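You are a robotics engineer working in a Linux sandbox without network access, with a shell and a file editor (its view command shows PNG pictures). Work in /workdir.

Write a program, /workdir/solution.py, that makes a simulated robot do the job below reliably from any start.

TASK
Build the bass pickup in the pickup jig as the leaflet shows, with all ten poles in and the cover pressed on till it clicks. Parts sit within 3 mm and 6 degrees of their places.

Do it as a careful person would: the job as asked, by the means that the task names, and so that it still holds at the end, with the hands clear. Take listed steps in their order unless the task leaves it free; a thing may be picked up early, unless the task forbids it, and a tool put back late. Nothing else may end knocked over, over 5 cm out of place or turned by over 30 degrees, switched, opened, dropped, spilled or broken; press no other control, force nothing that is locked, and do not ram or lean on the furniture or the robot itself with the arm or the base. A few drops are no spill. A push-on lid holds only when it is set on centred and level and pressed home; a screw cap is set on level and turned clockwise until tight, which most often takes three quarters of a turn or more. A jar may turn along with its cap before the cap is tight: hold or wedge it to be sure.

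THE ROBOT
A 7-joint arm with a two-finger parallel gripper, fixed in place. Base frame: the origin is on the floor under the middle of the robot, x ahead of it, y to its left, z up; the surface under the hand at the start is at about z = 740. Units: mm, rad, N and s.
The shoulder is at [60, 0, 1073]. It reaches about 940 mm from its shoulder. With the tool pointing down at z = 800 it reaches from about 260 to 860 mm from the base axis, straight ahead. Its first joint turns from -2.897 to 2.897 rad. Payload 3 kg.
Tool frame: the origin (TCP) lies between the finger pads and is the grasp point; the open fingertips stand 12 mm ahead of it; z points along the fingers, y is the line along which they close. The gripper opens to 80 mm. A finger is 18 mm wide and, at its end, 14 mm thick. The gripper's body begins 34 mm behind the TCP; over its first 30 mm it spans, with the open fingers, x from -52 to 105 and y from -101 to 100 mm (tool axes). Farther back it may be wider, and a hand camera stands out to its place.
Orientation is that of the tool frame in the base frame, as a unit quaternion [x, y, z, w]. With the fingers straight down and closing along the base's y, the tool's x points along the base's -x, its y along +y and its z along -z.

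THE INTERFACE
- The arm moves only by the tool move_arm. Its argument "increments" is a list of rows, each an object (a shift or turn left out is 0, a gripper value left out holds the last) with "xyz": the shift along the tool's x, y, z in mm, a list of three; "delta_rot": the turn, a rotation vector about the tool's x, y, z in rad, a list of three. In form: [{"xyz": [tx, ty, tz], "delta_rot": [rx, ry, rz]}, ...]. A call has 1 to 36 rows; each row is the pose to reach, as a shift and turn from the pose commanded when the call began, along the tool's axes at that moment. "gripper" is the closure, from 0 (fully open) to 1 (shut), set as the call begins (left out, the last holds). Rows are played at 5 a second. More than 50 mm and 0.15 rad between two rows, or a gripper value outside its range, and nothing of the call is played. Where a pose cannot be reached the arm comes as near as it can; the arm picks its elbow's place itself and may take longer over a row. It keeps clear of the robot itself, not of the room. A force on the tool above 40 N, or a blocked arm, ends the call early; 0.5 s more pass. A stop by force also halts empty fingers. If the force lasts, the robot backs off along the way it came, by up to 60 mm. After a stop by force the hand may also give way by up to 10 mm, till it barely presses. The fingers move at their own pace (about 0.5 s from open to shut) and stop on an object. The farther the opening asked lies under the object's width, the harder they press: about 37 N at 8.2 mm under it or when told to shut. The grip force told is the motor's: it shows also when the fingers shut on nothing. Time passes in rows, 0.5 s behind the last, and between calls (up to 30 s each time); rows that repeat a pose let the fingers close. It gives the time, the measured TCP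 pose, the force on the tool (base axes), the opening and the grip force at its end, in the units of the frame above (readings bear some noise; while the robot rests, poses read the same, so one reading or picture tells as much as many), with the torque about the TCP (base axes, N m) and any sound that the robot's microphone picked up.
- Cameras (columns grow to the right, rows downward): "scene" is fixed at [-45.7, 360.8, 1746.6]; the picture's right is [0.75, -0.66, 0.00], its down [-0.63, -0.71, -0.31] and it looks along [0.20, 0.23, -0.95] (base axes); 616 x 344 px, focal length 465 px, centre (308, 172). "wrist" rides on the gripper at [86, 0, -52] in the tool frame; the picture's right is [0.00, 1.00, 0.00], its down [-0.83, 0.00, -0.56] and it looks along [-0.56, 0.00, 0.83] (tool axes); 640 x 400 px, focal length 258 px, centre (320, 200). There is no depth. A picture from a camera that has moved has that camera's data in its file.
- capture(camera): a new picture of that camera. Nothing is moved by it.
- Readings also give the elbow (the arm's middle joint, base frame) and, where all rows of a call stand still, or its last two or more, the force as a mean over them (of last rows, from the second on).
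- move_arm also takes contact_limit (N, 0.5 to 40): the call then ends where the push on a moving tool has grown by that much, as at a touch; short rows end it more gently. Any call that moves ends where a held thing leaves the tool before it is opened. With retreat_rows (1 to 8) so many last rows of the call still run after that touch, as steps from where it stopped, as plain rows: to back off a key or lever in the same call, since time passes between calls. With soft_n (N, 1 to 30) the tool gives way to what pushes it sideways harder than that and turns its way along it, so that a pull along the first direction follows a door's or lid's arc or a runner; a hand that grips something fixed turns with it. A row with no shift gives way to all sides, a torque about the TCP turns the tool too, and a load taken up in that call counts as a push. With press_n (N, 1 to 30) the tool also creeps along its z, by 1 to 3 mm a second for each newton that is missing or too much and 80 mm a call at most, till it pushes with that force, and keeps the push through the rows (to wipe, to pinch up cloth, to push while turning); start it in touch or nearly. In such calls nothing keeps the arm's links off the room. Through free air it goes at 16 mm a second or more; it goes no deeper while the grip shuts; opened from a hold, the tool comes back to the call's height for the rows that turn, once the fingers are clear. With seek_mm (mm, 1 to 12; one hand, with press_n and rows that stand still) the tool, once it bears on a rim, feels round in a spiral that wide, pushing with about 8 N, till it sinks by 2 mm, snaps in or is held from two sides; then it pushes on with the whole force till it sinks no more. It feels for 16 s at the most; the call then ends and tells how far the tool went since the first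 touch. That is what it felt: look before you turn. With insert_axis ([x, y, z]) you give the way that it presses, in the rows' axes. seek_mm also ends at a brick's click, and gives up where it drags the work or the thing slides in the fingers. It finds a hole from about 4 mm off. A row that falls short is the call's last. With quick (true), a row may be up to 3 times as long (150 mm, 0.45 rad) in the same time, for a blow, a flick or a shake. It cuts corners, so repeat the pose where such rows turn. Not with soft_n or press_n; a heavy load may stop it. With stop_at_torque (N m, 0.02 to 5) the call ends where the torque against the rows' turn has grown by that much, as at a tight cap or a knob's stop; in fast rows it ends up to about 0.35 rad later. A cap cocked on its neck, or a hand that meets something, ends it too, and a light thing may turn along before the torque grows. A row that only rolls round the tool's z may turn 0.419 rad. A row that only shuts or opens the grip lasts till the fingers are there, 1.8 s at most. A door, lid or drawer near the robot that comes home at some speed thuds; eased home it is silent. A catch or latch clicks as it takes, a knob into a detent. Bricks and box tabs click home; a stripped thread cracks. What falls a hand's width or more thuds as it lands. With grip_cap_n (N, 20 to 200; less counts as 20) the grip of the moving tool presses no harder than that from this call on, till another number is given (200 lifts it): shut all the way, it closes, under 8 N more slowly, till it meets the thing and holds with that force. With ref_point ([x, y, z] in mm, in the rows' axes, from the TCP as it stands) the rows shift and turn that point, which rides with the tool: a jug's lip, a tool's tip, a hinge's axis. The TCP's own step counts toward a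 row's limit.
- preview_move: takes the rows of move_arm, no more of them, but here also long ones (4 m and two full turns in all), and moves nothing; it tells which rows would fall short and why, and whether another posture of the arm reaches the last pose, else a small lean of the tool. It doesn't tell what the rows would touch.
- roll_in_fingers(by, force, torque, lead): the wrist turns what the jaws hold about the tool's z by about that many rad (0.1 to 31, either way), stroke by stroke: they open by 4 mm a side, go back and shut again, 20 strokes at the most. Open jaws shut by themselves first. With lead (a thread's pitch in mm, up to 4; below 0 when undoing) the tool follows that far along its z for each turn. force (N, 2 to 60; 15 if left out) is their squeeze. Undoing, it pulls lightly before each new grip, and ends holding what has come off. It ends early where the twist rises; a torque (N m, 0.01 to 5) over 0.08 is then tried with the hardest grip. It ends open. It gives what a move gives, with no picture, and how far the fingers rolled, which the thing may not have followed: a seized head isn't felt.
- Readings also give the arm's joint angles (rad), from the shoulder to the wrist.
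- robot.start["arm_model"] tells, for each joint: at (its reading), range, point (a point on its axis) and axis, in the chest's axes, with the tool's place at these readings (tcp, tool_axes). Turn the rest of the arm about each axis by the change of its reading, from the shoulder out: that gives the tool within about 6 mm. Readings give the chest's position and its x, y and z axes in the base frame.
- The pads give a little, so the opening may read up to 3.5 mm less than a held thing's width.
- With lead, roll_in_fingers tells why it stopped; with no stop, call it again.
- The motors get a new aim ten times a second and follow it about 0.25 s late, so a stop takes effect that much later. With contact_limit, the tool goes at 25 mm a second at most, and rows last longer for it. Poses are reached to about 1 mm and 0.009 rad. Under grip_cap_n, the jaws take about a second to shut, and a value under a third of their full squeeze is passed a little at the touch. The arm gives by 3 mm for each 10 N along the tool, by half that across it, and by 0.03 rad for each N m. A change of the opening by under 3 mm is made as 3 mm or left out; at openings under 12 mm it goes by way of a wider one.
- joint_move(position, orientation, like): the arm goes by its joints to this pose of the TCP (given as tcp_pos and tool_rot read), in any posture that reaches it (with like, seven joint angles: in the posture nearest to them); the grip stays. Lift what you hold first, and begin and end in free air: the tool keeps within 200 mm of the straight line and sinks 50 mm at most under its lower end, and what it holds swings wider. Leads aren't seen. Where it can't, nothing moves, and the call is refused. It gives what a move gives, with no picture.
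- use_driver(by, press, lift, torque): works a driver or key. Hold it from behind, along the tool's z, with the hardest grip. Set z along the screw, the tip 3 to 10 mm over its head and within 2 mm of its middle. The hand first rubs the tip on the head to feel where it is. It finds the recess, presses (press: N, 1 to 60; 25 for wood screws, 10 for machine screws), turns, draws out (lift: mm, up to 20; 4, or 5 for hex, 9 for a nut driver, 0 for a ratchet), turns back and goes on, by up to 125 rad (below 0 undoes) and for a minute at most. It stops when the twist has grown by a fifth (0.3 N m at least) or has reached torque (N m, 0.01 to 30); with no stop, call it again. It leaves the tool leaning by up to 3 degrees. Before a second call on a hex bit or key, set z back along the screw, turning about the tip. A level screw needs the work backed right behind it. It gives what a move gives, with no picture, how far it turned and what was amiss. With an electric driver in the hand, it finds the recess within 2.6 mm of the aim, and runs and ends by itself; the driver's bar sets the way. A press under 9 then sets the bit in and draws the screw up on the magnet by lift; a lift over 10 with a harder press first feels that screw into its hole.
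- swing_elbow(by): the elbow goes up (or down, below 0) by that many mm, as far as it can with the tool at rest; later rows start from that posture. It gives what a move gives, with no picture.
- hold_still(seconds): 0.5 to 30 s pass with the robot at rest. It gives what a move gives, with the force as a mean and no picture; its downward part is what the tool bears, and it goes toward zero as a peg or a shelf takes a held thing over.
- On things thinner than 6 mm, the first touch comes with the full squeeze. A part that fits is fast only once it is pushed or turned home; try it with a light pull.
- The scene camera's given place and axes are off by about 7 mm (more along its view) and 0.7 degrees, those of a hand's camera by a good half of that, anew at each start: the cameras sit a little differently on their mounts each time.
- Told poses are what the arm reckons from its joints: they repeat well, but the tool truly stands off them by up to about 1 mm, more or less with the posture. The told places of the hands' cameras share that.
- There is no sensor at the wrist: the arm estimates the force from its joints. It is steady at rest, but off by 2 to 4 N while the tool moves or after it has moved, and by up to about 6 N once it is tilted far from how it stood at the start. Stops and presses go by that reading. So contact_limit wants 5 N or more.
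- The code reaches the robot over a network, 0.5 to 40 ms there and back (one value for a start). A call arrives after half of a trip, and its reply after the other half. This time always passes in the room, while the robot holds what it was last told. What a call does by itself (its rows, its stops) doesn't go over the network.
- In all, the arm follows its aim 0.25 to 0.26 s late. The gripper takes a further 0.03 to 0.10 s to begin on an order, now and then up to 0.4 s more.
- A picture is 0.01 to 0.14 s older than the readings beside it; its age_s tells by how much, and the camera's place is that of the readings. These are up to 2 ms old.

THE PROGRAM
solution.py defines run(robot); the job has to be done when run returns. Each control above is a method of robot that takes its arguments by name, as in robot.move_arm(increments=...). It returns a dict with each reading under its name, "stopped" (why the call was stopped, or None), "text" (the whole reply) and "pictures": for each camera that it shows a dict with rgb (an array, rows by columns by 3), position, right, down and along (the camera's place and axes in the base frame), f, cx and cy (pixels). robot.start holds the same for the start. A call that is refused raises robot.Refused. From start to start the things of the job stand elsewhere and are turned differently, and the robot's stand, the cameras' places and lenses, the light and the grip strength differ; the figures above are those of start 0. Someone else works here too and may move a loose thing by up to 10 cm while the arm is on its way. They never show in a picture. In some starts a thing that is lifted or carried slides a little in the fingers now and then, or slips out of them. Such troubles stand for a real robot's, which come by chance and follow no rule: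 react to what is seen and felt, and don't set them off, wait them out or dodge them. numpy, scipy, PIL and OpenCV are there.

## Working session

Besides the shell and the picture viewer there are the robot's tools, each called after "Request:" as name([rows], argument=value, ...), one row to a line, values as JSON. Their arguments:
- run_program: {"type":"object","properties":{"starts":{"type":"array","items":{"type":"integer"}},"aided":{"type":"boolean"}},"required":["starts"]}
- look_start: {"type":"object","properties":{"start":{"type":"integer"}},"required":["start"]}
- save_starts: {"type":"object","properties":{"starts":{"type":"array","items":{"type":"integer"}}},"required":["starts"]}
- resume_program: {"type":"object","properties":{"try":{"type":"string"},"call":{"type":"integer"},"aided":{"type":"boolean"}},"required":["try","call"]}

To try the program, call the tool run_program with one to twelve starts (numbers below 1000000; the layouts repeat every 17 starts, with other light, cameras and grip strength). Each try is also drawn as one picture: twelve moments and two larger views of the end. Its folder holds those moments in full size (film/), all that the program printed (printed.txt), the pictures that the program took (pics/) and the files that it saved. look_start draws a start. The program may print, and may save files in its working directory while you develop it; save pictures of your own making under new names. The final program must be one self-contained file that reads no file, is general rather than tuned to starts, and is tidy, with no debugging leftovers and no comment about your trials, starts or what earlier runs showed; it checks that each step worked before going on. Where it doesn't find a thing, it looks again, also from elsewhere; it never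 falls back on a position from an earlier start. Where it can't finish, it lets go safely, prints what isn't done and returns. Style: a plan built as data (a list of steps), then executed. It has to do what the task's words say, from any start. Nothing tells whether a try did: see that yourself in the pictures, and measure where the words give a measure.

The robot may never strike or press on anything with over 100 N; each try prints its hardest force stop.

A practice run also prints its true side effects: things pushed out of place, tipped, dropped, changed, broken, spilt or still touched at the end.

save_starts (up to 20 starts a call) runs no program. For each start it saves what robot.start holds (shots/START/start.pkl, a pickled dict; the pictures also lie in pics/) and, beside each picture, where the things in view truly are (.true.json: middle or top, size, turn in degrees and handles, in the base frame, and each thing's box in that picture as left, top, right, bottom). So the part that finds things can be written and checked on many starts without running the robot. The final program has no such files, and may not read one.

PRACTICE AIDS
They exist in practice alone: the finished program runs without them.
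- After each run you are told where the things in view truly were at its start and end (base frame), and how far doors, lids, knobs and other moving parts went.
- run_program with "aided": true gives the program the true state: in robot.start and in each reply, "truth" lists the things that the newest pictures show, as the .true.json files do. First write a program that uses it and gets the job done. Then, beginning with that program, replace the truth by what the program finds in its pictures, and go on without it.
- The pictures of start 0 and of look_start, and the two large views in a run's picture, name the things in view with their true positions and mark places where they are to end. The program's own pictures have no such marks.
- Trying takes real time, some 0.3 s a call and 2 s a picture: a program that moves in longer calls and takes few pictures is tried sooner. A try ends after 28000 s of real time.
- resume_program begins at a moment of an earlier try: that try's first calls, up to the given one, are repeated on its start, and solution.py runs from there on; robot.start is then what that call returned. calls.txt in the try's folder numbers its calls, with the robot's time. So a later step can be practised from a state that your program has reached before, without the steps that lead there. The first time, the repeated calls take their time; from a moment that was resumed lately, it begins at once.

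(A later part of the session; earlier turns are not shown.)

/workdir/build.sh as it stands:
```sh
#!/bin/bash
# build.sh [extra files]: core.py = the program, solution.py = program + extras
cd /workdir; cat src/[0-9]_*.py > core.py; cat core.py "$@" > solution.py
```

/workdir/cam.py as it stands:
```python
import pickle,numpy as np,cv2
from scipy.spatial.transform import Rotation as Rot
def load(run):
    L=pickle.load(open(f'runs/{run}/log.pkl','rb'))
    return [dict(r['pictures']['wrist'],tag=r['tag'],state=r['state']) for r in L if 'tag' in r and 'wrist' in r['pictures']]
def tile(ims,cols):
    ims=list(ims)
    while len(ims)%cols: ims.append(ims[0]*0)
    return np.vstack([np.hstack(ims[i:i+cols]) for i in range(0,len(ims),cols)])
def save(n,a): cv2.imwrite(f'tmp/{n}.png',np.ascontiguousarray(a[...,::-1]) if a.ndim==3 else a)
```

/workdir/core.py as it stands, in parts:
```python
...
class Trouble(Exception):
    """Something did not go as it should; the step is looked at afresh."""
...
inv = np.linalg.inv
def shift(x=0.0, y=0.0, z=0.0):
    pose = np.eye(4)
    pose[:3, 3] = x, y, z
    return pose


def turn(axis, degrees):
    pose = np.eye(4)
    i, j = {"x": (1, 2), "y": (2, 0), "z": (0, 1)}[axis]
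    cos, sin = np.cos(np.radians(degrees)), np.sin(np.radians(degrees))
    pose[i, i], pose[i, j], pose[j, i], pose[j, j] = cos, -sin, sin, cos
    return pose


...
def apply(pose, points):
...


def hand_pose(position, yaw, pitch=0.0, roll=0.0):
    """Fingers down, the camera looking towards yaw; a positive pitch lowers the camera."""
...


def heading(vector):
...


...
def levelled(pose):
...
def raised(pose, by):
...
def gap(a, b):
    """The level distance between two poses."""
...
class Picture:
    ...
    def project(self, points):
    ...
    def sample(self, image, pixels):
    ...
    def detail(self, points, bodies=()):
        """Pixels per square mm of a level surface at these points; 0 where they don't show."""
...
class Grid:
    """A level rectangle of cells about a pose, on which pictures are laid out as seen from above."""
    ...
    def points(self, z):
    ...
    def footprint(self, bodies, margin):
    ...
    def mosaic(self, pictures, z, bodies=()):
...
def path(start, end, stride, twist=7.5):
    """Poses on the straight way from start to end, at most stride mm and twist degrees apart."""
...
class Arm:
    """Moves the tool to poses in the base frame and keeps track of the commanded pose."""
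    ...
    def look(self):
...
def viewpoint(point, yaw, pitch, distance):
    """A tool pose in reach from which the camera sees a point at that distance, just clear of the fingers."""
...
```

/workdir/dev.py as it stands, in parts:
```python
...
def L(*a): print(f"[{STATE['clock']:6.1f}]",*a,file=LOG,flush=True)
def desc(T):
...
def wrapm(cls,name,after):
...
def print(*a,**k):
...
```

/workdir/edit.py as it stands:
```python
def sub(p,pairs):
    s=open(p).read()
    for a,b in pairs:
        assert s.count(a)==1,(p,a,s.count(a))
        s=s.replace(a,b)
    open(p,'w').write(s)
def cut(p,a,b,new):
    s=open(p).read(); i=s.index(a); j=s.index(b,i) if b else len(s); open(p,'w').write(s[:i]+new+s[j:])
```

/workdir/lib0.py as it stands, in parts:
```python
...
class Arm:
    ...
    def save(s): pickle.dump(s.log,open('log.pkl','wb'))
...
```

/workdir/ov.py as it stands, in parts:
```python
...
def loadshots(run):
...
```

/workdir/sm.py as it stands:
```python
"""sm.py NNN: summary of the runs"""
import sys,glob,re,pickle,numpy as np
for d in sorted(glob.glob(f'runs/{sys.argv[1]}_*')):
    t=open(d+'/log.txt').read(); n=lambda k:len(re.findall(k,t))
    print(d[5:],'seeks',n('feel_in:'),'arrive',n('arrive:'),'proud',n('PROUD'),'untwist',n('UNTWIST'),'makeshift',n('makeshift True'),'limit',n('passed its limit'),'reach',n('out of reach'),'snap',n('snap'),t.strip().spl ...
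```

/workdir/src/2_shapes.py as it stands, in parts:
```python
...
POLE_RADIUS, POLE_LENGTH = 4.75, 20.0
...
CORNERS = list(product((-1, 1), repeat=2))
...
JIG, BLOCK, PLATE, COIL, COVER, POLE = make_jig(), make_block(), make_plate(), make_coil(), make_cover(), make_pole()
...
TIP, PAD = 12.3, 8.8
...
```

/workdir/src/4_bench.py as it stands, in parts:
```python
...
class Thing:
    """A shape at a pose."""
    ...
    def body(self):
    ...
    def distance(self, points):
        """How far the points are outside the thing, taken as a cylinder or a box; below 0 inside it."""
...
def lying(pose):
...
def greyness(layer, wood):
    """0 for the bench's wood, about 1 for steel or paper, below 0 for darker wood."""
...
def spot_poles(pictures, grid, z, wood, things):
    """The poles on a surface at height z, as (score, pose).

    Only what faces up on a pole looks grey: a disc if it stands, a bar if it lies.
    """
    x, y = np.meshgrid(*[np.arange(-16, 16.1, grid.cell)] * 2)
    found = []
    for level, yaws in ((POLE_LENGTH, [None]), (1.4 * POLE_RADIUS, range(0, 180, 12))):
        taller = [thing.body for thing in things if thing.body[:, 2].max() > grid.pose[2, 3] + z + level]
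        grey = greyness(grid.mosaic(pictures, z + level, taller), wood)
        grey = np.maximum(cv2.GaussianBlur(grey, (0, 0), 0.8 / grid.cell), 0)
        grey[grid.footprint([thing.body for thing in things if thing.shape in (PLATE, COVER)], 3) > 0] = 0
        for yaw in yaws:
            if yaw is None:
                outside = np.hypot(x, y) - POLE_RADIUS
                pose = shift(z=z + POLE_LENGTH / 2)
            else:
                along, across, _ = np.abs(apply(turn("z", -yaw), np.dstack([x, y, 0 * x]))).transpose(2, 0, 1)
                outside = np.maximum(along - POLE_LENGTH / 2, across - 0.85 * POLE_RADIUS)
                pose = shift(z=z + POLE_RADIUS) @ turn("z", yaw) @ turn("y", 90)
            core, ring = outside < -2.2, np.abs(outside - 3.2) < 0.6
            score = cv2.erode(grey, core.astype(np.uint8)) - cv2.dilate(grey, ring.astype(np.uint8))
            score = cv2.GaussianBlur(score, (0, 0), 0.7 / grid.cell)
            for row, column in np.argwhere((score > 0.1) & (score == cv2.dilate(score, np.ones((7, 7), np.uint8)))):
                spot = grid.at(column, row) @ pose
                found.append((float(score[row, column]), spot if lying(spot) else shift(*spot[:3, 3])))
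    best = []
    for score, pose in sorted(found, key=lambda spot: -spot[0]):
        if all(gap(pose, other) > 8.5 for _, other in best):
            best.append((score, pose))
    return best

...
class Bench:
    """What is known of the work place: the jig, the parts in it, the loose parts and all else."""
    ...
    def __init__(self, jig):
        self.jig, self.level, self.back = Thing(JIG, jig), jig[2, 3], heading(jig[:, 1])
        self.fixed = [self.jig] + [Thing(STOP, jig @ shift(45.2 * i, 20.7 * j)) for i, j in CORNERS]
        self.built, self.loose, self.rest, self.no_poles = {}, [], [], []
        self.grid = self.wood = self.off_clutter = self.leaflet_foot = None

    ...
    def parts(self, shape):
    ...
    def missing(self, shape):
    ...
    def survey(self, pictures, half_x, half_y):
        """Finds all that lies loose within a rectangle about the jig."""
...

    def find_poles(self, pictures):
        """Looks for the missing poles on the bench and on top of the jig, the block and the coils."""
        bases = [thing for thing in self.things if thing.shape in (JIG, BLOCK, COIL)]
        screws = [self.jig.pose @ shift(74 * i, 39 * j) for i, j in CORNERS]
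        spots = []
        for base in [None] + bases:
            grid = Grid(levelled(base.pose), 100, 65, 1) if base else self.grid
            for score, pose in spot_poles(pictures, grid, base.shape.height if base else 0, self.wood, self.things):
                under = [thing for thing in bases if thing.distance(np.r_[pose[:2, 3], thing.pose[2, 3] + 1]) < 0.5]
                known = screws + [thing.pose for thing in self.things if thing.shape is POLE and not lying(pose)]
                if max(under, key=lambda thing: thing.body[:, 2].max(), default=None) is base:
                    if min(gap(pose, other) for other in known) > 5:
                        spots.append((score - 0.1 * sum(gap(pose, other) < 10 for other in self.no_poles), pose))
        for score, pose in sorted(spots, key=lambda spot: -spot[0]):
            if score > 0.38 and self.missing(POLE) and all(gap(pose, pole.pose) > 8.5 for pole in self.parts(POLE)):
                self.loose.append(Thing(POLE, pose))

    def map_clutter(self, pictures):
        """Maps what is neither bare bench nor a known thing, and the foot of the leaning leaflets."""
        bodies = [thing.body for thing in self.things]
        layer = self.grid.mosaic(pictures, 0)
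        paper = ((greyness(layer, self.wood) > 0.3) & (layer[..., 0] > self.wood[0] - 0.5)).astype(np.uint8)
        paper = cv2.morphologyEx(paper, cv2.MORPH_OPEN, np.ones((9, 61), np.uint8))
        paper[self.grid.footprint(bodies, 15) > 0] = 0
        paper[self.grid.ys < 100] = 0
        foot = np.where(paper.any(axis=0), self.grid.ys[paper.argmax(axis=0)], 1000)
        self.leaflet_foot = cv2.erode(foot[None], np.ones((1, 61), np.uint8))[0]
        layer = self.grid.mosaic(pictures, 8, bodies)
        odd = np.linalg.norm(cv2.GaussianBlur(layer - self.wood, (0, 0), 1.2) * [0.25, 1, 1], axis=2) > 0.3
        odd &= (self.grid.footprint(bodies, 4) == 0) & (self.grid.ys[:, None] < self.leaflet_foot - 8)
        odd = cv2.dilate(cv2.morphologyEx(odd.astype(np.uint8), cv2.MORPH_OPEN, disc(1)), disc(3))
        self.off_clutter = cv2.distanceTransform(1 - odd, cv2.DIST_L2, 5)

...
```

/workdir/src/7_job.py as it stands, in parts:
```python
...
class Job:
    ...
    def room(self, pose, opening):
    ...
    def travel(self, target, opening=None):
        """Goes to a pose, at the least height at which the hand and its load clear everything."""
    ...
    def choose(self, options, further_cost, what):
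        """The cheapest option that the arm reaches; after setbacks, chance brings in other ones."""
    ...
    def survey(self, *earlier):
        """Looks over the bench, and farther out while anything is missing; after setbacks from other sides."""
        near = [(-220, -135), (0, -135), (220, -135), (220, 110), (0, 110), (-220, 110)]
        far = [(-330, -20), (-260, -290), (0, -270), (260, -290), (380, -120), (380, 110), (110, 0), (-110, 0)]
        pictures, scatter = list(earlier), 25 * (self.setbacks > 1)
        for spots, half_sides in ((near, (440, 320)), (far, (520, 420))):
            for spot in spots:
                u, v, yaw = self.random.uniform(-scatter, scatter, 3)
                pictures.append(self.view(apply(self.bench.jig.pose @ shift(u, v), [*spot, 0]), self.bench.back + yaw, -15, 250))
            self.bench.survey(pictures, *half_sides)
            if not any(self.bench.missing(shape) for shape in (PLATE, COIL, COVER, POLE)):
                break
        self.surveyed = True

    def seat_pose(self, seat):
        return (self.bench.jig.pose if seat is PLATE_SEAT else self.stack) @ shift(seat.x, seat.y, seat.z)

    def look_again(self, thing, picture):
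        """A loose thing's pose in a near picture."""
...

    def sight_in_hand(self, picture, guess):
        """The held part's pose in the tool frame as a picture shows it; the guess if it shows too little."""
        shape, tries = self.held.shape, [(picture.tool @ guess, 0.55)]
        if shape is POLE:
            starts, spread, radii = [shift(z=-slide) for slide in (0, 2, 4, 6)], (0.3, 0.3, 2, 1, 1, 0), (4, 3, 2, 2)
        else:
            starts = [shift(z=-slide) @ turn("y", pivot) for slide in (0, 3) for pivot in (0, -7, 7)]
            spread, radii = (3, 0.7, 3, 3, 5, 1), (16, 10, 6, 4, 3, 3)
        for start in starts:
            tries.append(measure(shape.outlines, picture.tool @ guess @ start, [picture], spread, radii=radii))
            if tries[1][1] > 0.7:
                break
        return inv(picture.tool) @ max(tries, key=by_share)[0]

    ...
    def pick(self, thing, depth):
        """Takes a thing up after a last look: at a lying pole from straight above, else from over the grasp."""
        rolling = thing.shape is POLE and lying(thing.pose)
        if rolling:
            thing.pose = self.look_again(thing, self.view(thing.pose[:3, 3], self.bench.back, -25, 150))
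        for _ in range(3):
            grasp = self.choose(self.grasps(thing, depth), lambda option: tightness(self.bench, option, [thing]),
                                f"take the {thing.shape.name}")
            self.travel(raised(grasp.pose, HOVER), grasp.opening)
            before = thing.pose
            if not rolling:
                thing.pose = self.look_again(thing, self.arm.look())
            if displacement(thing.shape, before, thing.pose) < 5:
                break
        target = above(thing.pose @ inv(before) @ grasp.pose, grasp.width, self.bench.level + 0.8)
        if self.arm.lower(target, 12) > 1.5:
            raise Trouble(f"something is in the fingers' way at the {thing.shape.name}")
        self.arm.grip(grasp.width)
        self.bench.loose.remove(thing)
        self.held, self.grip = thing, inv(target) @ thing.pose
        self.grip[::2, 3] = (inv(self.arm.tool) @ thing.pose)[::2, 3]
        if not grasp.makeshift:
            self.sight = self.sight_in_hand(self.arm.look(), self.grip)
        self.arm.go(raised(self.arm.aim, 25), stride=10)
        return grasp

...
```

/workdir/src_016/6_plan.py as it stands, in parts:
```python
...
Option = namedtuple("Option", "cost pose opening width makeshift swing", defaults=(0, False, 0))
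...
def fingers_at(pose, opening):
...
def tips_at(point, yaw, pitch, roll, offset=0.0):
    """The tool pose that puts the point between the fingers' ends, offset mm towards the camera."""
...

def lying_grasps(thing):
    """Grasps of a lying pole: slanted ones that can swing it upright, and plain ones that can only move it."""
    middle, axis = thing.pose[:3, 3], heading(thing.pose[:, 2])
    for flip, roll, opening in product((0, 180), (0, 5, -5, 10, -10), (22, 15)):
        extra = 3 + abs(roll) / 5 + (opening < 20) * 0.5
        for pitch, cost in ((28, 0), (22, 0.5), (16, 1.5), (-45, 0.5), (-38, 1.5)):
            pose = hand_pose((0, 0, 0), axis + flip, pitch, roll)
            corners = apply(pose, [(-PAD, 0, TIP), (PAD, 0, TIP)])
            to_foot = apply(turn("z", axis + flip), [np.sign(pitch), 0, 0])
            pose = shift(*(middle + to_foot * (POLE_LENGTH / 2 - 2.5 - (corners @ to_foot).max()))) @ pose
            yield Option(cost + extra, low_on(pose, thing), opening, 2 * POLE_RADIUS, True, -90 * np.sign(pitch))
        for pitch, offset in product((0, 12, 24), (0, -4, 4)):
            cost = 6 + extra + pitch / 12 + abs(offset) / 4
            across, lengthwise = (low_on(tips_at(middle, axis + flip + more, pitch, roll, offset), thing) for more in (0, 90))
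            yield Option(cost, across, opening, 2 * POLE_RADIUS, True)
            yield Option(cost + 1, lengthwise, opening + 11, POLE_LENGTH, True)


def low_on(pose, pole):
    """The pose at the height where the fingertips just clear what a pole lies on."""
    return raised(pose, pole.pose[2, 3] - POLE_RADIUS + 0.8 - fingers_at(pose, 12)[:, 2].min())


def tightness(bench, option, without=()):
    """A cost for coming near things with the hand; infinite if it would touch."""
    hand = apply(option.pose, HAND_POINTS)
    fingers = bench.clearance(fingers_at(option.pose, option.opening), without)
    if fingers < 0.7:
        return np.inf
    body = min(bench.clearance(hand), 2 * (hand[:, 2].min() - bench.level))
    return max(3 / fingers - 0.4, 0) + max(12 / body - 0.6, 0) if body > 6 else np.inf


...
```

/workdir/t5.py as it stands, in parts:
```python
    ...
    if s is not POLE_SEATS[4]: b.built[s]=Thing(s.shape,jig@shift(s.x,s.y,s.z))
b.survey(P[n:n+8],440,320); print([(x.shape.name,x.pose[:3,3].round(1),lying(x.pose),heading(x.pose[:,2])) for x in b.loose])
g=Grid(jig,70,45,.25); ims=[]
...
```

View /workdir/tmp/a.png

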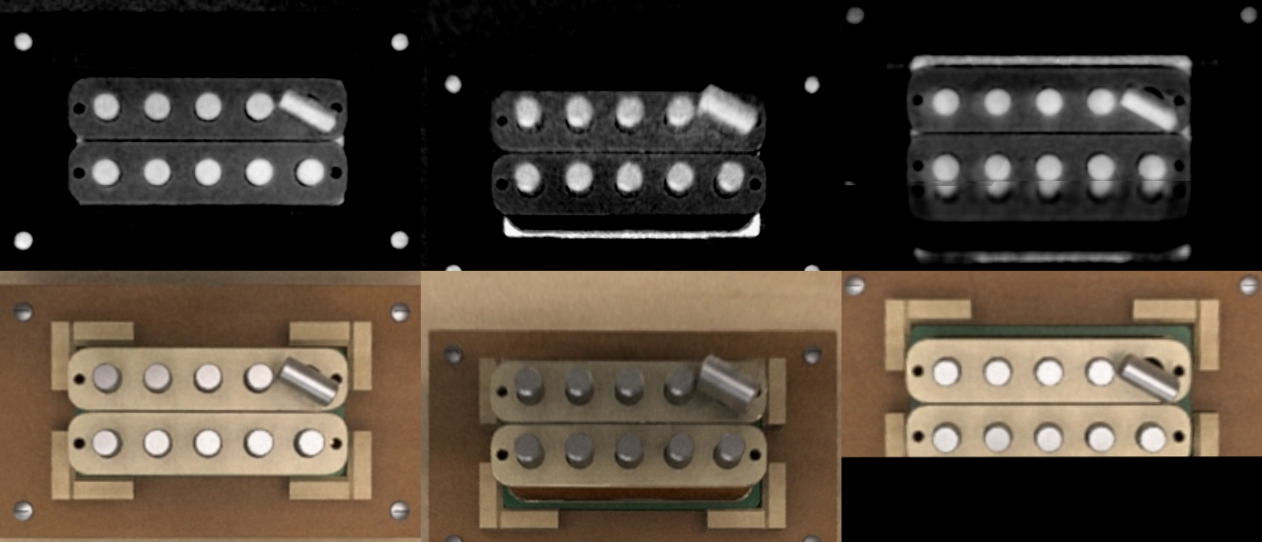

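```bash
cd /workdir && python - <<'E'
from edit import *
sub('src/4_bench.py',[('''        for yaw in yaws:
            if yaw is None:''','''        around = grey * (grid.footprint([thing.body for thing in things if thing.shape is POLE], 3) == 0)
        for yaw in yaws:
            if yaw is None:'''),
('''            score = cv2.erode(grey, core.astype(np.uint8)) - cv2.dilate(grey, ring.astype(np.uint8))
            score = cv2.GaussianBlur(score, (0, 0), 0.7 / grid.cell)
''','''            background = np.minimum(cv2.dilate(around, ring.astype(np.uint8)), 0.25 + 1.5 * cv2.filter2D(around, -1, ring / ring.sum()))
            score = cv2.GaussianBlur(cv2.erode(grey, core.astype(np.uint8)) - background, (0, 0), 0.7 / grid.cell)
'''),
('''    Only what faces up on a pole looks grey: a disc if it stands, a bar if it lies.
''','''    Only what faces up on a pole looks grey: a disc if it stands, a bar if it lies. Other grey
    nearby counts against it, but a single neighbour only so much.
''')])
cut('src/6_plan.py','def lying_grasps','def tightness','''def lying_grasps(thing):
    """Grasps of a lying pole: slanted ones that can swing it upright, and plain ones that can only move it."""
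    middle, axis = thing.pose[:3, 3], heading(thing.pose[:, 2])
    for flip, roll, opening in product((0, 180), (0, 5, -5, 10, -10), (22, 15)):
        extra = 3 + abs(roll) / 5 + (opening < 20) * 0.5
        for pitch, cost in ((28, 0), (22, 0.5), (16, 1.5), (-45, 0.5), (-38, 1.5)):
            pose = hand_pose((0, 0, 0), axis + flip, pitch, roll)
            corners = apply(pose, [(-PAD, 0, TIP), (PAD, 0, TIP)])
            to_foot = apply(turn("z", axis + flip), [np.sign(pitch), 0, 0])
            pose = shift(*(middle + to_foot * (POLE_LENGTH / 2 - 2.5 - (corners @ to_foot).max()))) @ pose
            yield Option(cost + extra, low_on(pose, thing), opening, 2 * POLE_RADIUS, True, -90 * np.sign(pitch))
        for pitch, offset, lift in product((0, 12, 24), (0, -4, 4), (0, 2.5, 5)):
            cost = 6 + extra + pitch / 12 + abs(offset) / 4 + lift
            across, lengthwise = (raised(low_on(tips_at(middle, axis + flip + more, pitch, roll, offset), thing), lift)
                                  for more in (0, 90))
            yield Option(cost, across, opening, 2 * POLE_RADIUS, True)
            yield Option(cost + 1 - lift / 2, lengthwise, opening + 11, POLE_LENGTH, True)


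def low_on(pose, pole):
    """The pose at the height where the fingertips just clear what a pole lies on."""
    return raised(pose, pole.pose[2, 3] - POLE_RADIUS + 0.8 - fingers_at(pose, 12)[:, 2].min())


''')
E
./build.sh dev.py; python t5.py; cat > t6.py <<'E'
"""first survey of all logged runs: pole scores against the truth"""
from ov import *
import glob,re,core,sys
from multiprocessing import Pool
def one(d):
    P=loadshots(d[5:]); t=open(d+'/log.txt').read()
    j=re.findall(r'jig \[(.*?)\] (\S+)',t)[-1]; jig=shift(*map(float,j[0].split()))@turn('z',float(j[1])-90)
    k=[i for i,p in enumerate(P) if p.who=='pick'][0]; sv=P[k-6:k] if k<16 else P[k-14:k]
    b=Bench(jig); b.PARTS={**b.PARTS,POLE:14}; sc={}
    f=core.spot_poles
    def g(*a):
        r=f(*a); sc.update({id(p):s for s,p in r}); keep.append(r); return r
    keep=[]; core.spot_poles=g; b.survey(sv,440,320); core.spot_poles=f
    T={tuple(x['centre']) for p in sv for x in p.truth if x['name']=='pole piece'}
    good=[];bad=[]
    for x in b.parts(POLE):
        e=min(np.linalg.norm(x.pose[:3,3]-c) for c in T)
        (good if e<4 else bad).append((round(sc[id(x.pose)],2),round(e),'L'*bool(lying(x.pose)),round(x.pose[2,3])))
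    return f'{d[5:]} n{len(sv)} true {len(T)} found {len(good)} min {min(good)[0]} false {bad}'
for r in Pool(4).map(one,sorted(glob.glob(f'runs/{sys.argv[1]}_*'))): print(r)
E
nproc; OMP_NUM_THREADS=1 python t6.py '01[78]'
```

```text
77 ['view', 'view', 'view', 'view', 'view', 'view', 'view', 'view', 'pick']
[([528.0, 411.0, 779.0], 16.0, 90)]
[('pole block', array([643.3, 319. , 739.5]), np.False_, np.float64(0.0)), ('cover', array([315.4, 499.7, 740.3]), np.False_, np.float64(0.0))]
2
017_start21 n6 true 10 found 10 min 0.51 false []
017_start24 n6 true 10 found 10 min 0.47 false []
017_start28 n6 true 10 found 10 min 0.51 false []
018_start36 n6 true 10 found 9 min 0.58 false [(0.62, 25, '', 768)]
018_start37 n6 true 10 found 10 min 0.62 false [(0.41, 188, 'L', 745)]
018_start39 n6 true 10 found 10 min 0.62 false [(0.58, 20, '', 768)]
018_start40 n6 true 10 found 10 min 0.55 false []
018_start42 n6 true 10 found 10 min 0.55 false []
018_start43 n6 true 10 found 10 min 0.64 false []
018_start44 n6 true 10 found 10 min 0.56 false []
018_start46 n6 true 10 found 10 min 0.52 false []
018_start47 n6 true 10 found 10 min 0.55 false []
018_start48 n6 true 10 found 10 min 0.54 false []
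018_start49 n6 true 10 found 10 min 0.49 false []
018_start50 n6 true 10 found 10 min 0.59 false []
```

```bash
cd /workdir && python - <<'E'
from edit import *
sub('src/4_bench.py',[('''        grey = greyness(grid.mosaic(pictures, z + level, taller), wood)
        grey = np.maximum(cv2.GaussianBlur(grey, (0, 0), 0.8 / grid.cell), 0)
        grey[grid.footprint([thing.body for thing in things if thing.shape in (PLATE, COVER)], 3) > 0] = 0
''','''        layer = grid.mosaic(pictures, z + level, taller)
        grey = greyness(layer, wood) * (layer[..., 1] > wood[1] - 0.9)
        grey = np.maximum(cv2.GaussianBlur(grey, (0, 0), 0.8 / grid.cell), 0)
        grey[grid.footprint([thing.body for thing in things if thing.shape in (PLATE, COVER)
                             and thing.body[:, 2].max() > grid.pose[2, 3] + z], 3) > 0] = 0
'''),
('''            background = np.minimum(cv2.dilate(around, ring.astype(np.uint8)), 0.25 + 1.5 * cv2.filter2D(around, -1, ring / ring.sum()))
''','''            background = np.minimum(cv2.dilate(around, ring.astype(np.uint8)), 0.15 + 1.3 * cv2.filter2D(around, -1, ring / ring.sum()))
'''),
('self.built, self.loose, self.rest, self.no_poles = {}, [], [], []','self.built, self.loose, self.rest, self.no_poles, self.maybe_poles = {}, [], [], [], []'),
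])
cut('src/4_bench.py','    def find_poles','    def map_clutter','''    def find_poles(self, pictures):
        """Looks for the missing poles on the bench and on top of the jig, the block and the coils.

        Only clear finds on the bench count at once; the others want a closer look.
        """
        bases = [thing for thing in self.things if thing.shape in (JIG, BLOCK, COIL)]
        screws = [self.jig.pose @ shift(74 * i, 39 * j) for i, j in CORNERS]
        spots, self.maybe_poles = [], []
        for base in [None] + bases:
            grid = Grid(levelled(base.pose), 100, 65, 1) if base else self.grid
            for score, pose in spot_poles(pictures, grid, base.shape.height if base else 0, self.wood, self.things):
                under = [thing for thing in bases if thing.distance(np.r_[pose[:2, 3], thing.pose[2, 3] + 1]) < 0.5]
                known = screws + [thing.pose for thing in self.things if thing.shape is POLE and not lying(pose)]
                if max(under, key=lambda thing: thing.body[:, 2].max(), default=None) is base:
                    if min(gap(pose, other) for other in known) > 5:
                        spots.append((score - 0.05 * sum(gap(pose, other) < 10 for other in self.no_poles), pose, base))
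        for score, pose, base in sorted(spots, key=lambda spot: -spot[0]):
            if score > 0.45 and not base and all(gap(pose, other) > 10 for other in self.no_poles):
                if self.lacks_pole(pose):
                    self.loose.append(Thing(POLE, pose))
            elif score > 0.18:
                self.maybe_poles.append(Thing(POLE, pose))

    def lacks_pole(self, pose):
        """Whether a pole is still missing that could be at a pose."""
        return self.missing(POLE) > 0 and all(gap(pose, pole.pose) > 8.5 for pole in self.parts(POLE))

''')
sub('src/7_job.py',[('''            self.bench.survey(pictures, *half_sides)
''','''            self.bench.survey(pictures, *half_sides)
            for pole in self.bench.maybe_poles[:8]:
                with suppress(Trouble):
                    if self.bench.lacks_pole(pole.pose):
                        self.look_closely(pole)
                        self.bench.loose.append(pole)
                        self.bench.map_clutter(pictures)
'''),
('''    def sight_in_hand(self''','''    def look_closely(self, pole):
        """Measures a pole from near by: a lying one from straight above, a standing one at a slant."""
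        pitch = -25 if lying(pole.pose) else -5
        options = [Option(distance / 20, viewpoint(pole.pose[:3, 3], self.bench.back + yaw, pitch, distance), 80)
                   for yaw in range(-90, 181, 45) for distance in (150, 185)]
        view = self.choose(options, lambda option: 0 if self.room(option.pose, 80) > 15 else np.inf, "look at the pole")
        self.travel(view.pose, 80)
        pole.pose = self.look_again(pole, self.arm.look())

    def sight_in_hand(self'''),
('''            thing.pose = self.look_again(thing, self.view(thing.pose[:3, 3], self.bench.back, -25, 150))
''','''            self.look_closely(thing)
''')])
sub('t6.py',[("false {bad}'","false {bad} maybe {[(round(sc[id(x.pose)],2),round(min(np.linalg.norm(x.pose[:3,3]-c) for c in T))) for x in b.maybe_poles][:7]}'")])
sub('t5.py',[("for x in b.loose])","for x in b.loose+b.maybe_poles])")])
E
./build.sh dev.py; python t5.py;  OMP_NUM_THREADS=1 python t6.py '01[78]'
```

```text
77 ['view', 'view', 'view', 'view', 'view', 'view', 'view', 'view', 'pick']
[([528.0, 411.0, 779.0], 16.0, 90)]
[('pole block', array([643.3, 319. , 739.5]), np.False_, np.float64(0.0)), ('cover', array([315.4, 499.7, 740.3]), np.False_, np.float64(0.0)), ('pole', array([527. , 411.7, 779. ]), np.True_, np.float64(110.9490284863064)), ('pole', array([388.7, 940.6, 745. ]), np.True_, np.float64(98.94902848630642)), ('pole', array([  9.3, 539.3, 745. ]), np.True_, np.float64(-45.050971513693575)), ('pole', array([419.8, 960.4, 745. ]), np.True_, np.float64(74.9490284863064)), ('pole', array([473.6, 424.8, 784.3]), np.False_, np.float64(0.0)), ('pole', array([504.7, 393.7, 784.3]), np.False_, np.float64(0.0)), ('pole', array([463. , 435.5, 784.3]), np.False_, np.float64(0.0)), ('pole', array([429. , 951.2, 750.3]), np.False_,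 np.float64(0.0)), ('pole', array([ 24.2, 531.5, 750.3]), np.False_, np.float64(0.0)), ('pole', array([484.2, 414.2, 784.3]), np.False_, np.float64(0.0)), ('pole', array([771.2, 112.9, 750.3]), np.False_, np.float64(0.0)), ('pole', array([494.8, 403.6, 784.3]), np.False_, np.float64(0.0)), ('pole', array([752.9, 210.5, 750.3]), np.False_, np.float64(0.0)), ('pole', array([496.2, 426.2, 784.3]), np.False_, np.float64(0.0)), ('pole', array([762.1, 211.2, 750.3]), np.False_, np.float64(0.0)), ('pole', array([485.6, 436.9, 784.3]), np.False_, np.float64(0.0)), ('pole', array([475. , 447.5, 784.3]), np.False_, np.float64(0.0)), ('pole', array([740.9, 199.9, 745. ]), np.True_, np.float64(98.94902848630642)), ('pole', array([516. , 409.3, 784.3]), np.False_, np.float64(0.0))]
017_start21 n6 true 10 found 10 min 0.52 false [] maybe [(0.33, 403), (0.32, 575), (0.29, 213), (0.26, 386), (0.25, 65), (0.23, 139), (0.22, 131)]
017_start24 n6 true 10 found 10 min 0.48 false [] maybe [(0.39, 426), (0.31, 433), (0.3, 345), (0.28, 185), (0.27, 189), (0.25, 140), (0.24, 400)]
017_start28 n6 true 10 found 10 min 0.51 false [] maybe [(0.37, 491), (0.26, 533), (0.24, 192), (0.21, 11), (0.21, 214), (0.2, 135), (0.2, 516)]
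018_start36 n6 true 10 found 9 min 0.58 false [] maybe [(0.62, 25), (0.31, 160), (0.3, 242), (0.29, 445), (0.27, 389), (0.27, 150), (0.26, 156)]
018_start37 n6 true 10 found 10 min 0.62 false [] maybe [(0.41, 188), (0.3, 142), (0.3, 469), (0.29, 411), (0.24, 462), (0.21, 120), (0.21, 101)]
018_start39 n6 true 10 found 10 min 0.62 false [] maybe [(0.58, 20), (0.36, 153), (0.33, 416), (0.31, 134), (0.3, 391), (0.24, 375), (0.23, 125)]
018_start40 n6 true 10 found 10 min 0.55 false [] maybe [(0.36, 376), (0.3, 439), (0.29, 167), (0.25, 421), (0.24, 212), (0.19, 142), (0.19, 139)]
018_start42 n6 true 10 found 10 min 0.55 false [] maybe [(0.32, 326), (0.31, 330), (0.28, 155), (0.25, 66), (0.24, 312), (0.23, 63), (0.23, 223)]
018_start43 n6 true 10 found 10 min 0.64 false [] maybe [(0.3, 134), (0.28, 396), (0.28, 433), (0.24, 142), (0.23, 380), (0.2, 59)]
018_start44 n6 true 10 found 10 min 0.56 false [] maybe [(0.33, 466), (0.32, 173), (0.3, 402), (0.27, 174), (0.26, 386), (0.23, 180), (0.19, 180)]
018_start46 n6 true 10 found 10 min 0.53 false [(0.47, 422, 'L', 745)] maybe [(0.36, 440), (0.29, 171), (0.26, 397), (0.24, 158), (0.21, 381), (0.19, 389)]
018_start47 n6 true 10 found 10 min 0.55 false [] maybe [(0.34, 589), (0.31, 157), (0.28, 119), (0.28, 529), (0.22, 113), (0.21, 512), (0.21, 173)]
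018_start48 n6 true 10 found 10 min 0.54 false [] maybe [(0.38, 433), (0.32, 400), (0.28, 385), (0.25, 54), (0.25, 153), (0.24, 115), (0.23, 125)]
018_start49 n6 true 10 found 10 min 0.49 false [] maybe [(0.36, 467), (0.32, 500), (0.29, 346), (0.29, 141), (0.27, 178), (0.26, 145), (0.25, 330)]
018_start50 n6 true 10 found 10 min 0.59 false [] maybe [(0.35, 438), (0.29, 406), (0.29, 171), (0.26, 401), (0.24, 397), (0.21, 183), (0.18, 166)]
```

```bash
cd /workdir && cat > t7.py <<'E'
from ov import *
import re
P=loadshots('018_start36'); t=open('runs/018_start36/log.txt').read()
j=re.findall(r'jig \[(.*?)\] (\S+)',t)[-1]; jig=shift(*map(float,j[0].split()))@turn('z',float(j[1])-90)
sv=P[7:13]; b=Bench(jig); b.survey(sv,440,320)
T={tuple(x['centre']) for p in sv for x in p.truth if x['name']=='pole piece'}
c=[c for c in T if min(np.linalg.norm(x.pose[:3,3]-c) for x in b.parts(POLE))>4][0]; print(c,[x.pose[:3,3] for x in b.parts(BLOCK)])
g=Grid(shift(*c[:2],740),40,40,.33); ims=[]
for p in sv:
    if p.detail(g.points(20)).max()>0: ims.append(p.sample(p.raw,p.project(g.points(20)))[::-1])
ims.append((np.clip(greyness(g.mosaic(sv,20),b.wood),0,1.3)*190).astype(np.uint8)[::-1,:,None].repeat(3,2))
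save('a',tile(ims,len(ims)))
E
python t7.py
```

```text
(582.0, -41.0, 750.0) [array([ 629.56528705, -330.13081266,  739.97      ])]
```

View /workdir/tmp/a.png

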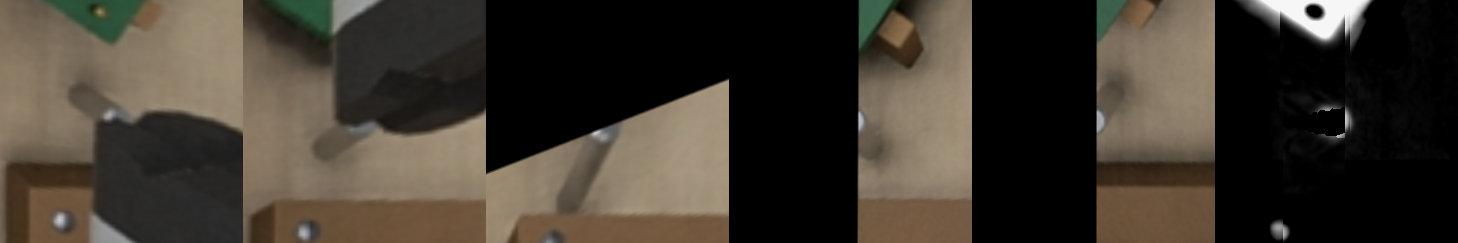

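```bash
cd /workdir && cat > t8.py <<'E'
from ov import *
p0=loadshots('018_start36')[7]
import copy
def cover(spots):
    jig=shift(600,0,740)@turn('z',-90); g=Grid(jig,400,300,4); D=[]
    for s in spots:
        p=copy.copy(p0); T=viewpoint(apply(jig,[*s,0]),0,-15,250); p.fingers=[apply(T@inv(p0.tool),f) for f in p0.fingers]; p.tool=T
        D.append([p.detail(g.points(z)) for z in (5,20,38)])
    best=np.array(D).max(0).min(0); m=(g.ys[:,None]<215)&(g.ys[:,None]>-240)&(np.abs(g.xs)<360)
    return np.percentile(best[m],[0,.3,1,5,50]).round(2)
for yb,yf,xf in ((110,-135,220),(90,-135,220),(80,-135,220),(80,-120,220),(70,-135,220),(90,-110,220),(90,-110,240)):
    print(yb,yf,xf,cover([(x,yf) for x in(-xf,0,xf)]+[(x,yb) for x in(-xf,0,xf)]))
print(cover([(x,-135) for x in(-220,0,220)]+[(x,110) for x in(-220,0,220)]+[(-110,-10),(110,-10)]))
E
python t8.py
```

```text
110 -135 220 [0.   0.   0.   0.63 0.92]
90 -135 220 [0.   0.   0.   0.61 0.92]
80 -135 220 [0.   0.   0.   0.58 0.92]
80 -120 220 [0.   0.   0.   0.59 0.93]
70 -135 220 [0.   0.   0.   0.55 0.92]
90 -110 220 [0.   0.   0.   0.61 0.94]
90 -110 240 [0.   0.   0.   0.61 0.94]
[0.   0.   0.4  0.65 0.99]
```

```bash
cd /workdir && cat >> t8.py <<'E'
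print()
def show(spots):
    jig=shift(600,0,740)@turn('z',-90); g=Grid(jig,400,300,20); D=[]
    for s in spots:
        p=copy.copy(p0); T=viewpoint(apply(jig,[*s,0]),0,-15,250); p.fingers=[apply(T@inv(p0.tool),f) for f in p0.fingers]; p.tool=T
        D.append([p.detail(g.points(z)) for z in (5,20,38)])
    best=np.array(D).max(0).min(0)
    for y,r in zip(g.ys[::-1],best[::-1]): print(f'{y:5.0f}',''.join(str(min(9,int(v*8))) if v else ' ' for v in r))
show([(x,-135) for x in(-220,0,220)]+[(x,110) for x in(-220,0,220)])
for S in ([(x,-135) for x in(-220,0,220)]+[(x,110) for x in(-290,-110,110,290)],[(x,-135) for x in(-220,0,220)]+[(x,95) for x in(-270,-90,90,270)],[(x,-135) for x in(-270,-90,90,270)]+[(x,100) for x in(-220,0,220)],[(x,-135) for x in(-255,-85,85,255)]+[(x,100) for x in(-255,-85,85,255)]): print(cover(S))
E
python t8.py | tail -37
```

```text
[0.   0.   0.4  0.65 0.99]

  300    22233333332222333333322223333333222   
  280     333333333333333333333333333333333    
  260     333344433333333444333333334443333    
  240      444444444  444444444  444444444     
  220 3    445555544  445555544  445555544    3
  200 33   555555555  555555555  555555555   33
  180 34445566666665555666666655556666666554443
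  160 44455666777666556667776665566677766655443
  140 44556677777776666777777766667777777665544
  120 45566778888877667788888776677888887766544
  100 45567788888887777888888877778888888776554
   80 45567788999887777889998877778899988776554
   60 45667889999988778899999887788999998876654
   40 45667889999987778899999877788999998776554
   20 45567788999887777889998877778899988776554
    0 45566788888877667888888776678888887766554
  -20 3    455555554  455555554  455555554    3
  -40 33   555555555  555555555  555555555   33
  -60 34445556666655555566666555555666665554443
  -80 34455666776666556667766665566677666655443
 -100 44556677777776666777777766667777777665544
 -120 44566778888877667788888776677888887766544
 -140 45567788888887677888888876778888888766554
 -160 45567788999887777889998877778899988776554
 -180 45667889999988778899999887788999998876654
 -200 45667889999988778899999887788999998876654
 -220 45567788999887777889998877778899988776554
 -240 45567788888887677888888876778888888766554
 -260                                          
 -280                                          
 -300                                          
[0.   0.   0.   0.64 0.95]
[0.   0.   0.56 0.64 0.96]
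[0.   0.   0.   0.65 0.95]
[0.25 0.58 0.61 0.67 0.99]
```

```bash
cd /workdir && python - <<'E'
from edit import *
sub('src/7_job.py',[('near = [(-220, -135), (0, -135), (220, -135), (220, 110), (0, 110), (-220, 110)]',
'near = [(x, -135) for x in (-255, -85, 85, 255)] + [(x, 100) for x in (255, 85, -85, -255)]'),
('(380, 110), (110, 0), (-110, 0)]','(380, 110), (170, -10), (0, -10), (-170, -10)]')])
E
cat > faults.py <<'E'


# ======== fault injector (development only): lets go of carried things at random moments
FAULT=dict(rng=None,left=5,armed=None)
RATE={'baseplate':0.5,'coil':0.3,'pole':0.2,'cover':0.6}
def _armed(s,r,thing,depth):
    if FAULT['rng'] is None: FAULT['rng']=np.random.default_rng(int(s.robot.start['pictures']['wrist']['rgb'].astype(int).sum()))
    g=FAULT['rng']; FAULT['armed']=None
    if FAULT['left'] and g.random()<RATE[thing.shape.name]: FAULT['armed']=g.uniform(8,45) if g.random()<.65 else g.uniform(45,200)
wrapm(Job,'pick',_armed)
_play2=Arm.play
def play2(self,poses,**o):
    if FAULT['armed'] and self.held_width and len(poses)>4 and 'contact_limit' not in o and 'press_n' not in o:
        fine=[q for a,b in zip([self.aim]+poses,poses) for q in path(a,b,9,3)]
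        k=min(range(len(fine)),key=lambda i:abs(gap(fine[i],poses[-1])-FAULT['armed'])+i*1e-3)
        w=self.held_width; FAULT['armed']=None; FAULT['left']-=1; RATE[STATE['job'].held.shape.name]*=.6
        head=[q for q in poses if gap(q,poses[-1])>gap(fine[k],poses[-1])]
        _play2(self,(head+[fine[k]])[:36]); self.held_width=0
        L('  FAULT drop',STATE['job'].held.shape.name,desc(self.tool))
        _play2(self,fine[k:k+2]+[fine[k:k+2][-1]]*2,gripper=1-min(80,w+5)/80); self.held_width=0
        raise Trouble("the part slipped out of the fingers")
    return _play2(self,poses,**o)
Arm.play=play2
E
./build.sh dev.py
```

```text
(no output)
```

Request:
run_program(starts=[1,3,11], aided=true)

```text
start 1: the program ran to its end; ended at 440 s after 272 calls; force stops 0; side effects: none; picture: runs/019_start1/film.png
truly, at the start (base frame, mm): green baseplate middle [563.0, 538.0, 758.0], turned -55.0 degrees; wound bass coil middle [378.0, 365.0, 747.0], turned 147.0 degrees; wound bass coil middle [387.0, 532.0, 747.0], turned -102.0 degrees; pole piece middle [484.0, 570.0, 750.0], turned 63.0 degrees; pole piece middle [477.0, 308.0, 750.0], turned 46.0 degrees; pole piece middle [616.0, 190.0, 750.0], turned 148.0 degrees; pole piece middle [563.0, 194.0, 750.0], turned 94.0 degrees; pole piece middle [752.0, 410.0, 750.0], turned -162.0 degrees; pole piece middle [713.0, 488.0, 750.0], turned 35.0 degrees; pole piece middle [499.0, 281.0, 750.0], turned -54.0 degrees; black bass cover middle [644.0, 417.0, 749.0], turned -60.0 degrees
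truly, at the end (base frame, mm): green baseplate middle [534.0, 393.0, 760.0], turned -45.0 degrees; wound bass coil middle [542.0, 402.0, 766.0], turned 135.0 degrees; wound bass coil middle [526.0, 385.0, 766.0], turned -45.0 degrees; pole piece middle [542.0, 402.0, 769.0], turned 66.0 degrees; pole piece middle [526.0, 385.0, 769.0], turned 102.0 degrees; pole piece middle [517.0, 427.0, 769.0], turned 51.0 degrees; pole piece middle [513.0, 398.0, 769.0], turned -34.0 degrees; pole piece middle [566.0, 377.0, 769.0], turned -148.0 degrees; pole piece middle [554.0, 389.0, 769.0], turned 88.0 degrees; pole piece middle [501.0, 410.0, 769.0], turned 123.0 degrees; pole piece middle [538.0, 373.0, 769.0], turned -116.0 degrees; pole piece middle [550.0, 361.0, 769.0], turned 79.0 degrees; pole piece middle [529.0, 414.0, 769.0], turned 28.0 degrees; black bass cover middle [534.0, 393.0, 768.0], turned -45.0 degrees; baseplate rest middle [563.0, 538.0, 747.0], turned -55.0 degrees; drilled pole block middle [679.0, 283.0, 749.0], turned -45.0 degrees
The pickup is built and its cover has clicked.

start 3: the program ran to its end; ended at 474 s after 299 calls; force stops 0; side effects: none; picture: runs/019_start3/film.png
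truly, at the start (base frame, mm): green baseplate middle [751.0, 71.0, 758.0], turned -84.0 degrees; wound bass coil middle [691.0, 232.0, 747.0], turned 93.0 degrees; wound bass coil middle [494.0, 89.0, 747.0], turned -165.0 degrees; pole piece middle [655.0, -349.0, 750.0], turned -29.0 degrees; pole piece middle [795.0, -247.0, 750.0], turned 40.0 degrees; pole piece middle [724.0, -132.0, 750.0], turned 22.0 degrees; pole piece middle [511.0, -242.0, 750.0], turned 107.0 degrees; pole piece middle [529.0, -310.0, 750.0], turned 91.0 degrees; pole piece middle [474.0, -185.0, 750.0], turned -28.0 degrees; pole piece middle [471.0, -130.0, 750.0], turned -121.0 degrees; pole piece middle [733.0, -234.0, 750.0], turned 97.0 degrees; pole piece middle [483.0, -273.0, 750.0], turned -92.0 degrees; pole piece middle [673.0, 36.0, 750.0], turned 39.0 degrees; black bass cover middle [431.0, -20.0, 749.0], turned 38.0 degrees; drilled pole block middle [630.0, -230.0, 749.0], turned -90.0 degrees; baseplate rest middle [751.0, 71.0, 747.0], turned -84.0 degrees
truly, at the end (base frame, mm): green baseplate middle [606.0, -51.0, 760.0], turned -90.0 degrees; wound bass coil middle [594.0, -51.0, 766.0], turned 90.0 degrees; wound bass coil middle [617.0, -51.0, 766.0], turned -90.0 degrees; pole piece middle [594.0, -86.0, 769.0], turned -28.0 degrees; pole piece middle [595.0, -68.0, 769.0], turned -19.0 degrees; pole piece middle [617.0, -33.0, 769.0], turned 107.0 degrees; pole piece middle [618.0, -86.0, 769.0], turned 108.0 degrees; pole piece middle [594.0, -50.0, 769.0], turned 91.0 degrees; pole piece middle [618.0, -68.0, 769.0], turned -27.0 degrees; pole piece middle [618.0, -51.0, 769.0], turned -121.0 degrees; pole piece middle [594.0, -16.0, 769.0], turned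 98.0 degrees; pole piece middle [594.0, -33.0, 769.0], turned -41.0 degrees; pole piece middle [618.0, -16.0, 769.0], turned 42.0 degrees; black bass cover middle [606.0, -51.0, 768.0], turned 90.0 degrees; drilled pole block middle [630.0, -230.0, 749.0], turned -90.0 degrees; baseplate rest middle [751.0, 71.0, 747.0], turned -84.0 degrees
set coil 1 on its pins: the coil is not where it was
The pickup is built and its cover has clicked.

start 11: the program ran to its end; ended at 579 s after 337 calls; force stops 0; side effects: none; picture: runs/019_start11/film.png
truly, at the start (base frame, mm): green baseplate middle [737.0, 367.0, 758.0], turned -87.0 degrees; wound bass coil middle [727.0, 478.0, 747.0], turned 31.0 degrees; wound bass coil middle [518.0, 536.0, 747.0], turned -71.0 degrees; pole piece middle [646.0, 189.0, 750.0], turned 13.0 degrees; pole piece middle [532.0, 94.0, 750.0], turned 58.0 degrees; pole piece middle [764.0, 147.0, 750.0], turned 38.0 degrees; pole piece middle [556.0, 195.0, 750.0], turned -163.0 degrees; pole piece middle [499.0, 126.0, 750.0], turned -94.0 degrees; pole piece middle [711.0, 218.0, 750.0], turned 128.0 degrees; pole piece middle [681.0, 235.0, 745.0], turned 81.0 degrees; pole piece middle [676.0, 307.0, 750.0], turned 74.0 degrees; pole piece middle [748.0, 35.0, 745.0], turned 73.0 degrees; pole piece middle [512.0, 223.0, 750.0], turned 38.0 degrees; black bass cover middle [449.0, 347.0, 749.0], turned -45.0 degrees; control pot middle [560.0, -106.0, 757.0], turned -70.0 degrees; control pot middle [626.0, -42.0, 757.0], turned -125.0 degrees
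truly, at the end (base frame, mm): green baseplate middle [605.0, 300.0, 760.0], turned -90.0 degrees; wound bass coil middle [594.0, 300.0, 766.0], turned 90.0 degrees; wound bass coil middle [616.0, 300.0, 766.0], turned -90.0 degrees; pole piece middle [617.0, 300.0, 769.0], turned 23.0 degrees; pole piece middle [593.0, 317.0, 769.0], turned 28.0 degrees; pole piece middle [594.0, 300.0, 769.0], turned 69.0 degrees; pole piece middle [617.0, 317.0, 769.0], turned -140.0 degrees; pole piece middle [594.0, 335.0, 769.0], turned -34.0 degrees; pole piece middle [617.0, 266.0, 769.0], turned 128.0 degrees; pole piece middle [594.0, 283.0, 769.0], turned 22.0 degrees; pole piece middle [617.0, 335.0, 769.0], turned 74.0 degrees; pole piece middle [594.0, 265.0, 769.0], turned -126.0 degrees; pole piece middle [617.0, 283.0, 769.0], turned 38.0 degrees; black bass cover middle [605.0, 300.0, 768.0], turned 90.0 degrees; baseplate rest middle [737.0, 367.0, 747.0], turned -87.0 degrees; drilled pole block middle [646.0, 90.0, 749.0], turned -101.0 degrees
set coil 2 on its pins: the fingers closed to 0.0 mm instead of 22
The pickup is built and its cover has clicked.
```

```bash
cd /workdir && cat > t9.py <<'E'
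import re,glob,sys,numpy as np,collections
num=lambda s:np.array(re.findall(r'-?\d+\.?\d*',s),float)
C=collections.Counter()
for d in sorted(glob.glob(f'runs/{sys.argv[1]}_*')):
    t=open(d+'/log.txt').read()
    for st in t.split('STEP ')[1:]:
        L=st.split('\n')
        for i,l in enumerate(L):
            if 'follow_slide' in l and 'truth' in l:
                te=num(l.split('(tool)')[1]); te[2]+=2.5*st.startswith('lay')
                s=[x for x in L[max(0,i-6):i] if 'sight_in' in x]
                dd=num(s[-1].split('d(tool)')[1])[:6] if s else np.zeros(6)
                if np.abs(te).max()>2.6 or (len(s) and 'sight_in' not in L[i-2] and np.abs(dd).max()>2): print(d[5:],st[:14],'te',te,'d',dd,l.split('grip')[1][:22])
        if st.startswith('put in'):
            k=[i for i,l in enumerate(L) if 'lined up' in l]
            if k: C[sum('lower ->' in l for l in L[k[-1]:])]+=1
print('descents per pole',sorted(C.items()))
E
python t9.py '01[789]' | tail -12; python t9.py 019 | tail -1; python sm.py 019; grep -h PROUD runs/019*/log.txt; ./build.sh dev.py faults.py
```

```text
018_start40 set the cover  te [-0.55 -0.5  -1.23] d [-0.39  0.03  1.22  0.2  -2.5   0.  ]  [ 1.71  0.03 20.66] t
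018_start48 put in pole 5  te [-2.96 -0.04 -1.15] d [-0.01 -0.09 -0.24 -0.    0.   -0.  ]  [ 0.31  0.   15.14] t
018_start48 set the cover  te [ 1.    0.24 -0.38] d [ 0.59 -0.04  0.03  0.2  -3.2  -0.2 ]  [ 0.41 -0.04 19.07] t
018_start48 set the cover  te [0.78 1.1  0.11] d [ 0.46 -0.1   0.02  0.4  -2.3  -0.2 ]  [ 0.48 -0.1  18.79] t
descents per pole [(1, 177), (2, 3)]
descents per pole [(1, 30)]
019_start1 seeks 0 arrive 10 proud 0 untwist 0 makeshift 0 limit 0 reach 0 snap 1 [ 440.2] cpu 22.766460418 pictures 79 calls 163
019_start11 seeks 2 arrive 20 proud 0 untwist 0 makeshift 3 limit 0 reach 0 snap 1 [ 579.4] cpu 32.137970364 pictures 92 calls 208
019_start3 seeks 0 arrive 12 proud 0 untwist 0 makeshift 0 limit 0 reach 0 snap 1 [ 473.9] cpu 29.049554739999998 pictures 90 calls 178
```

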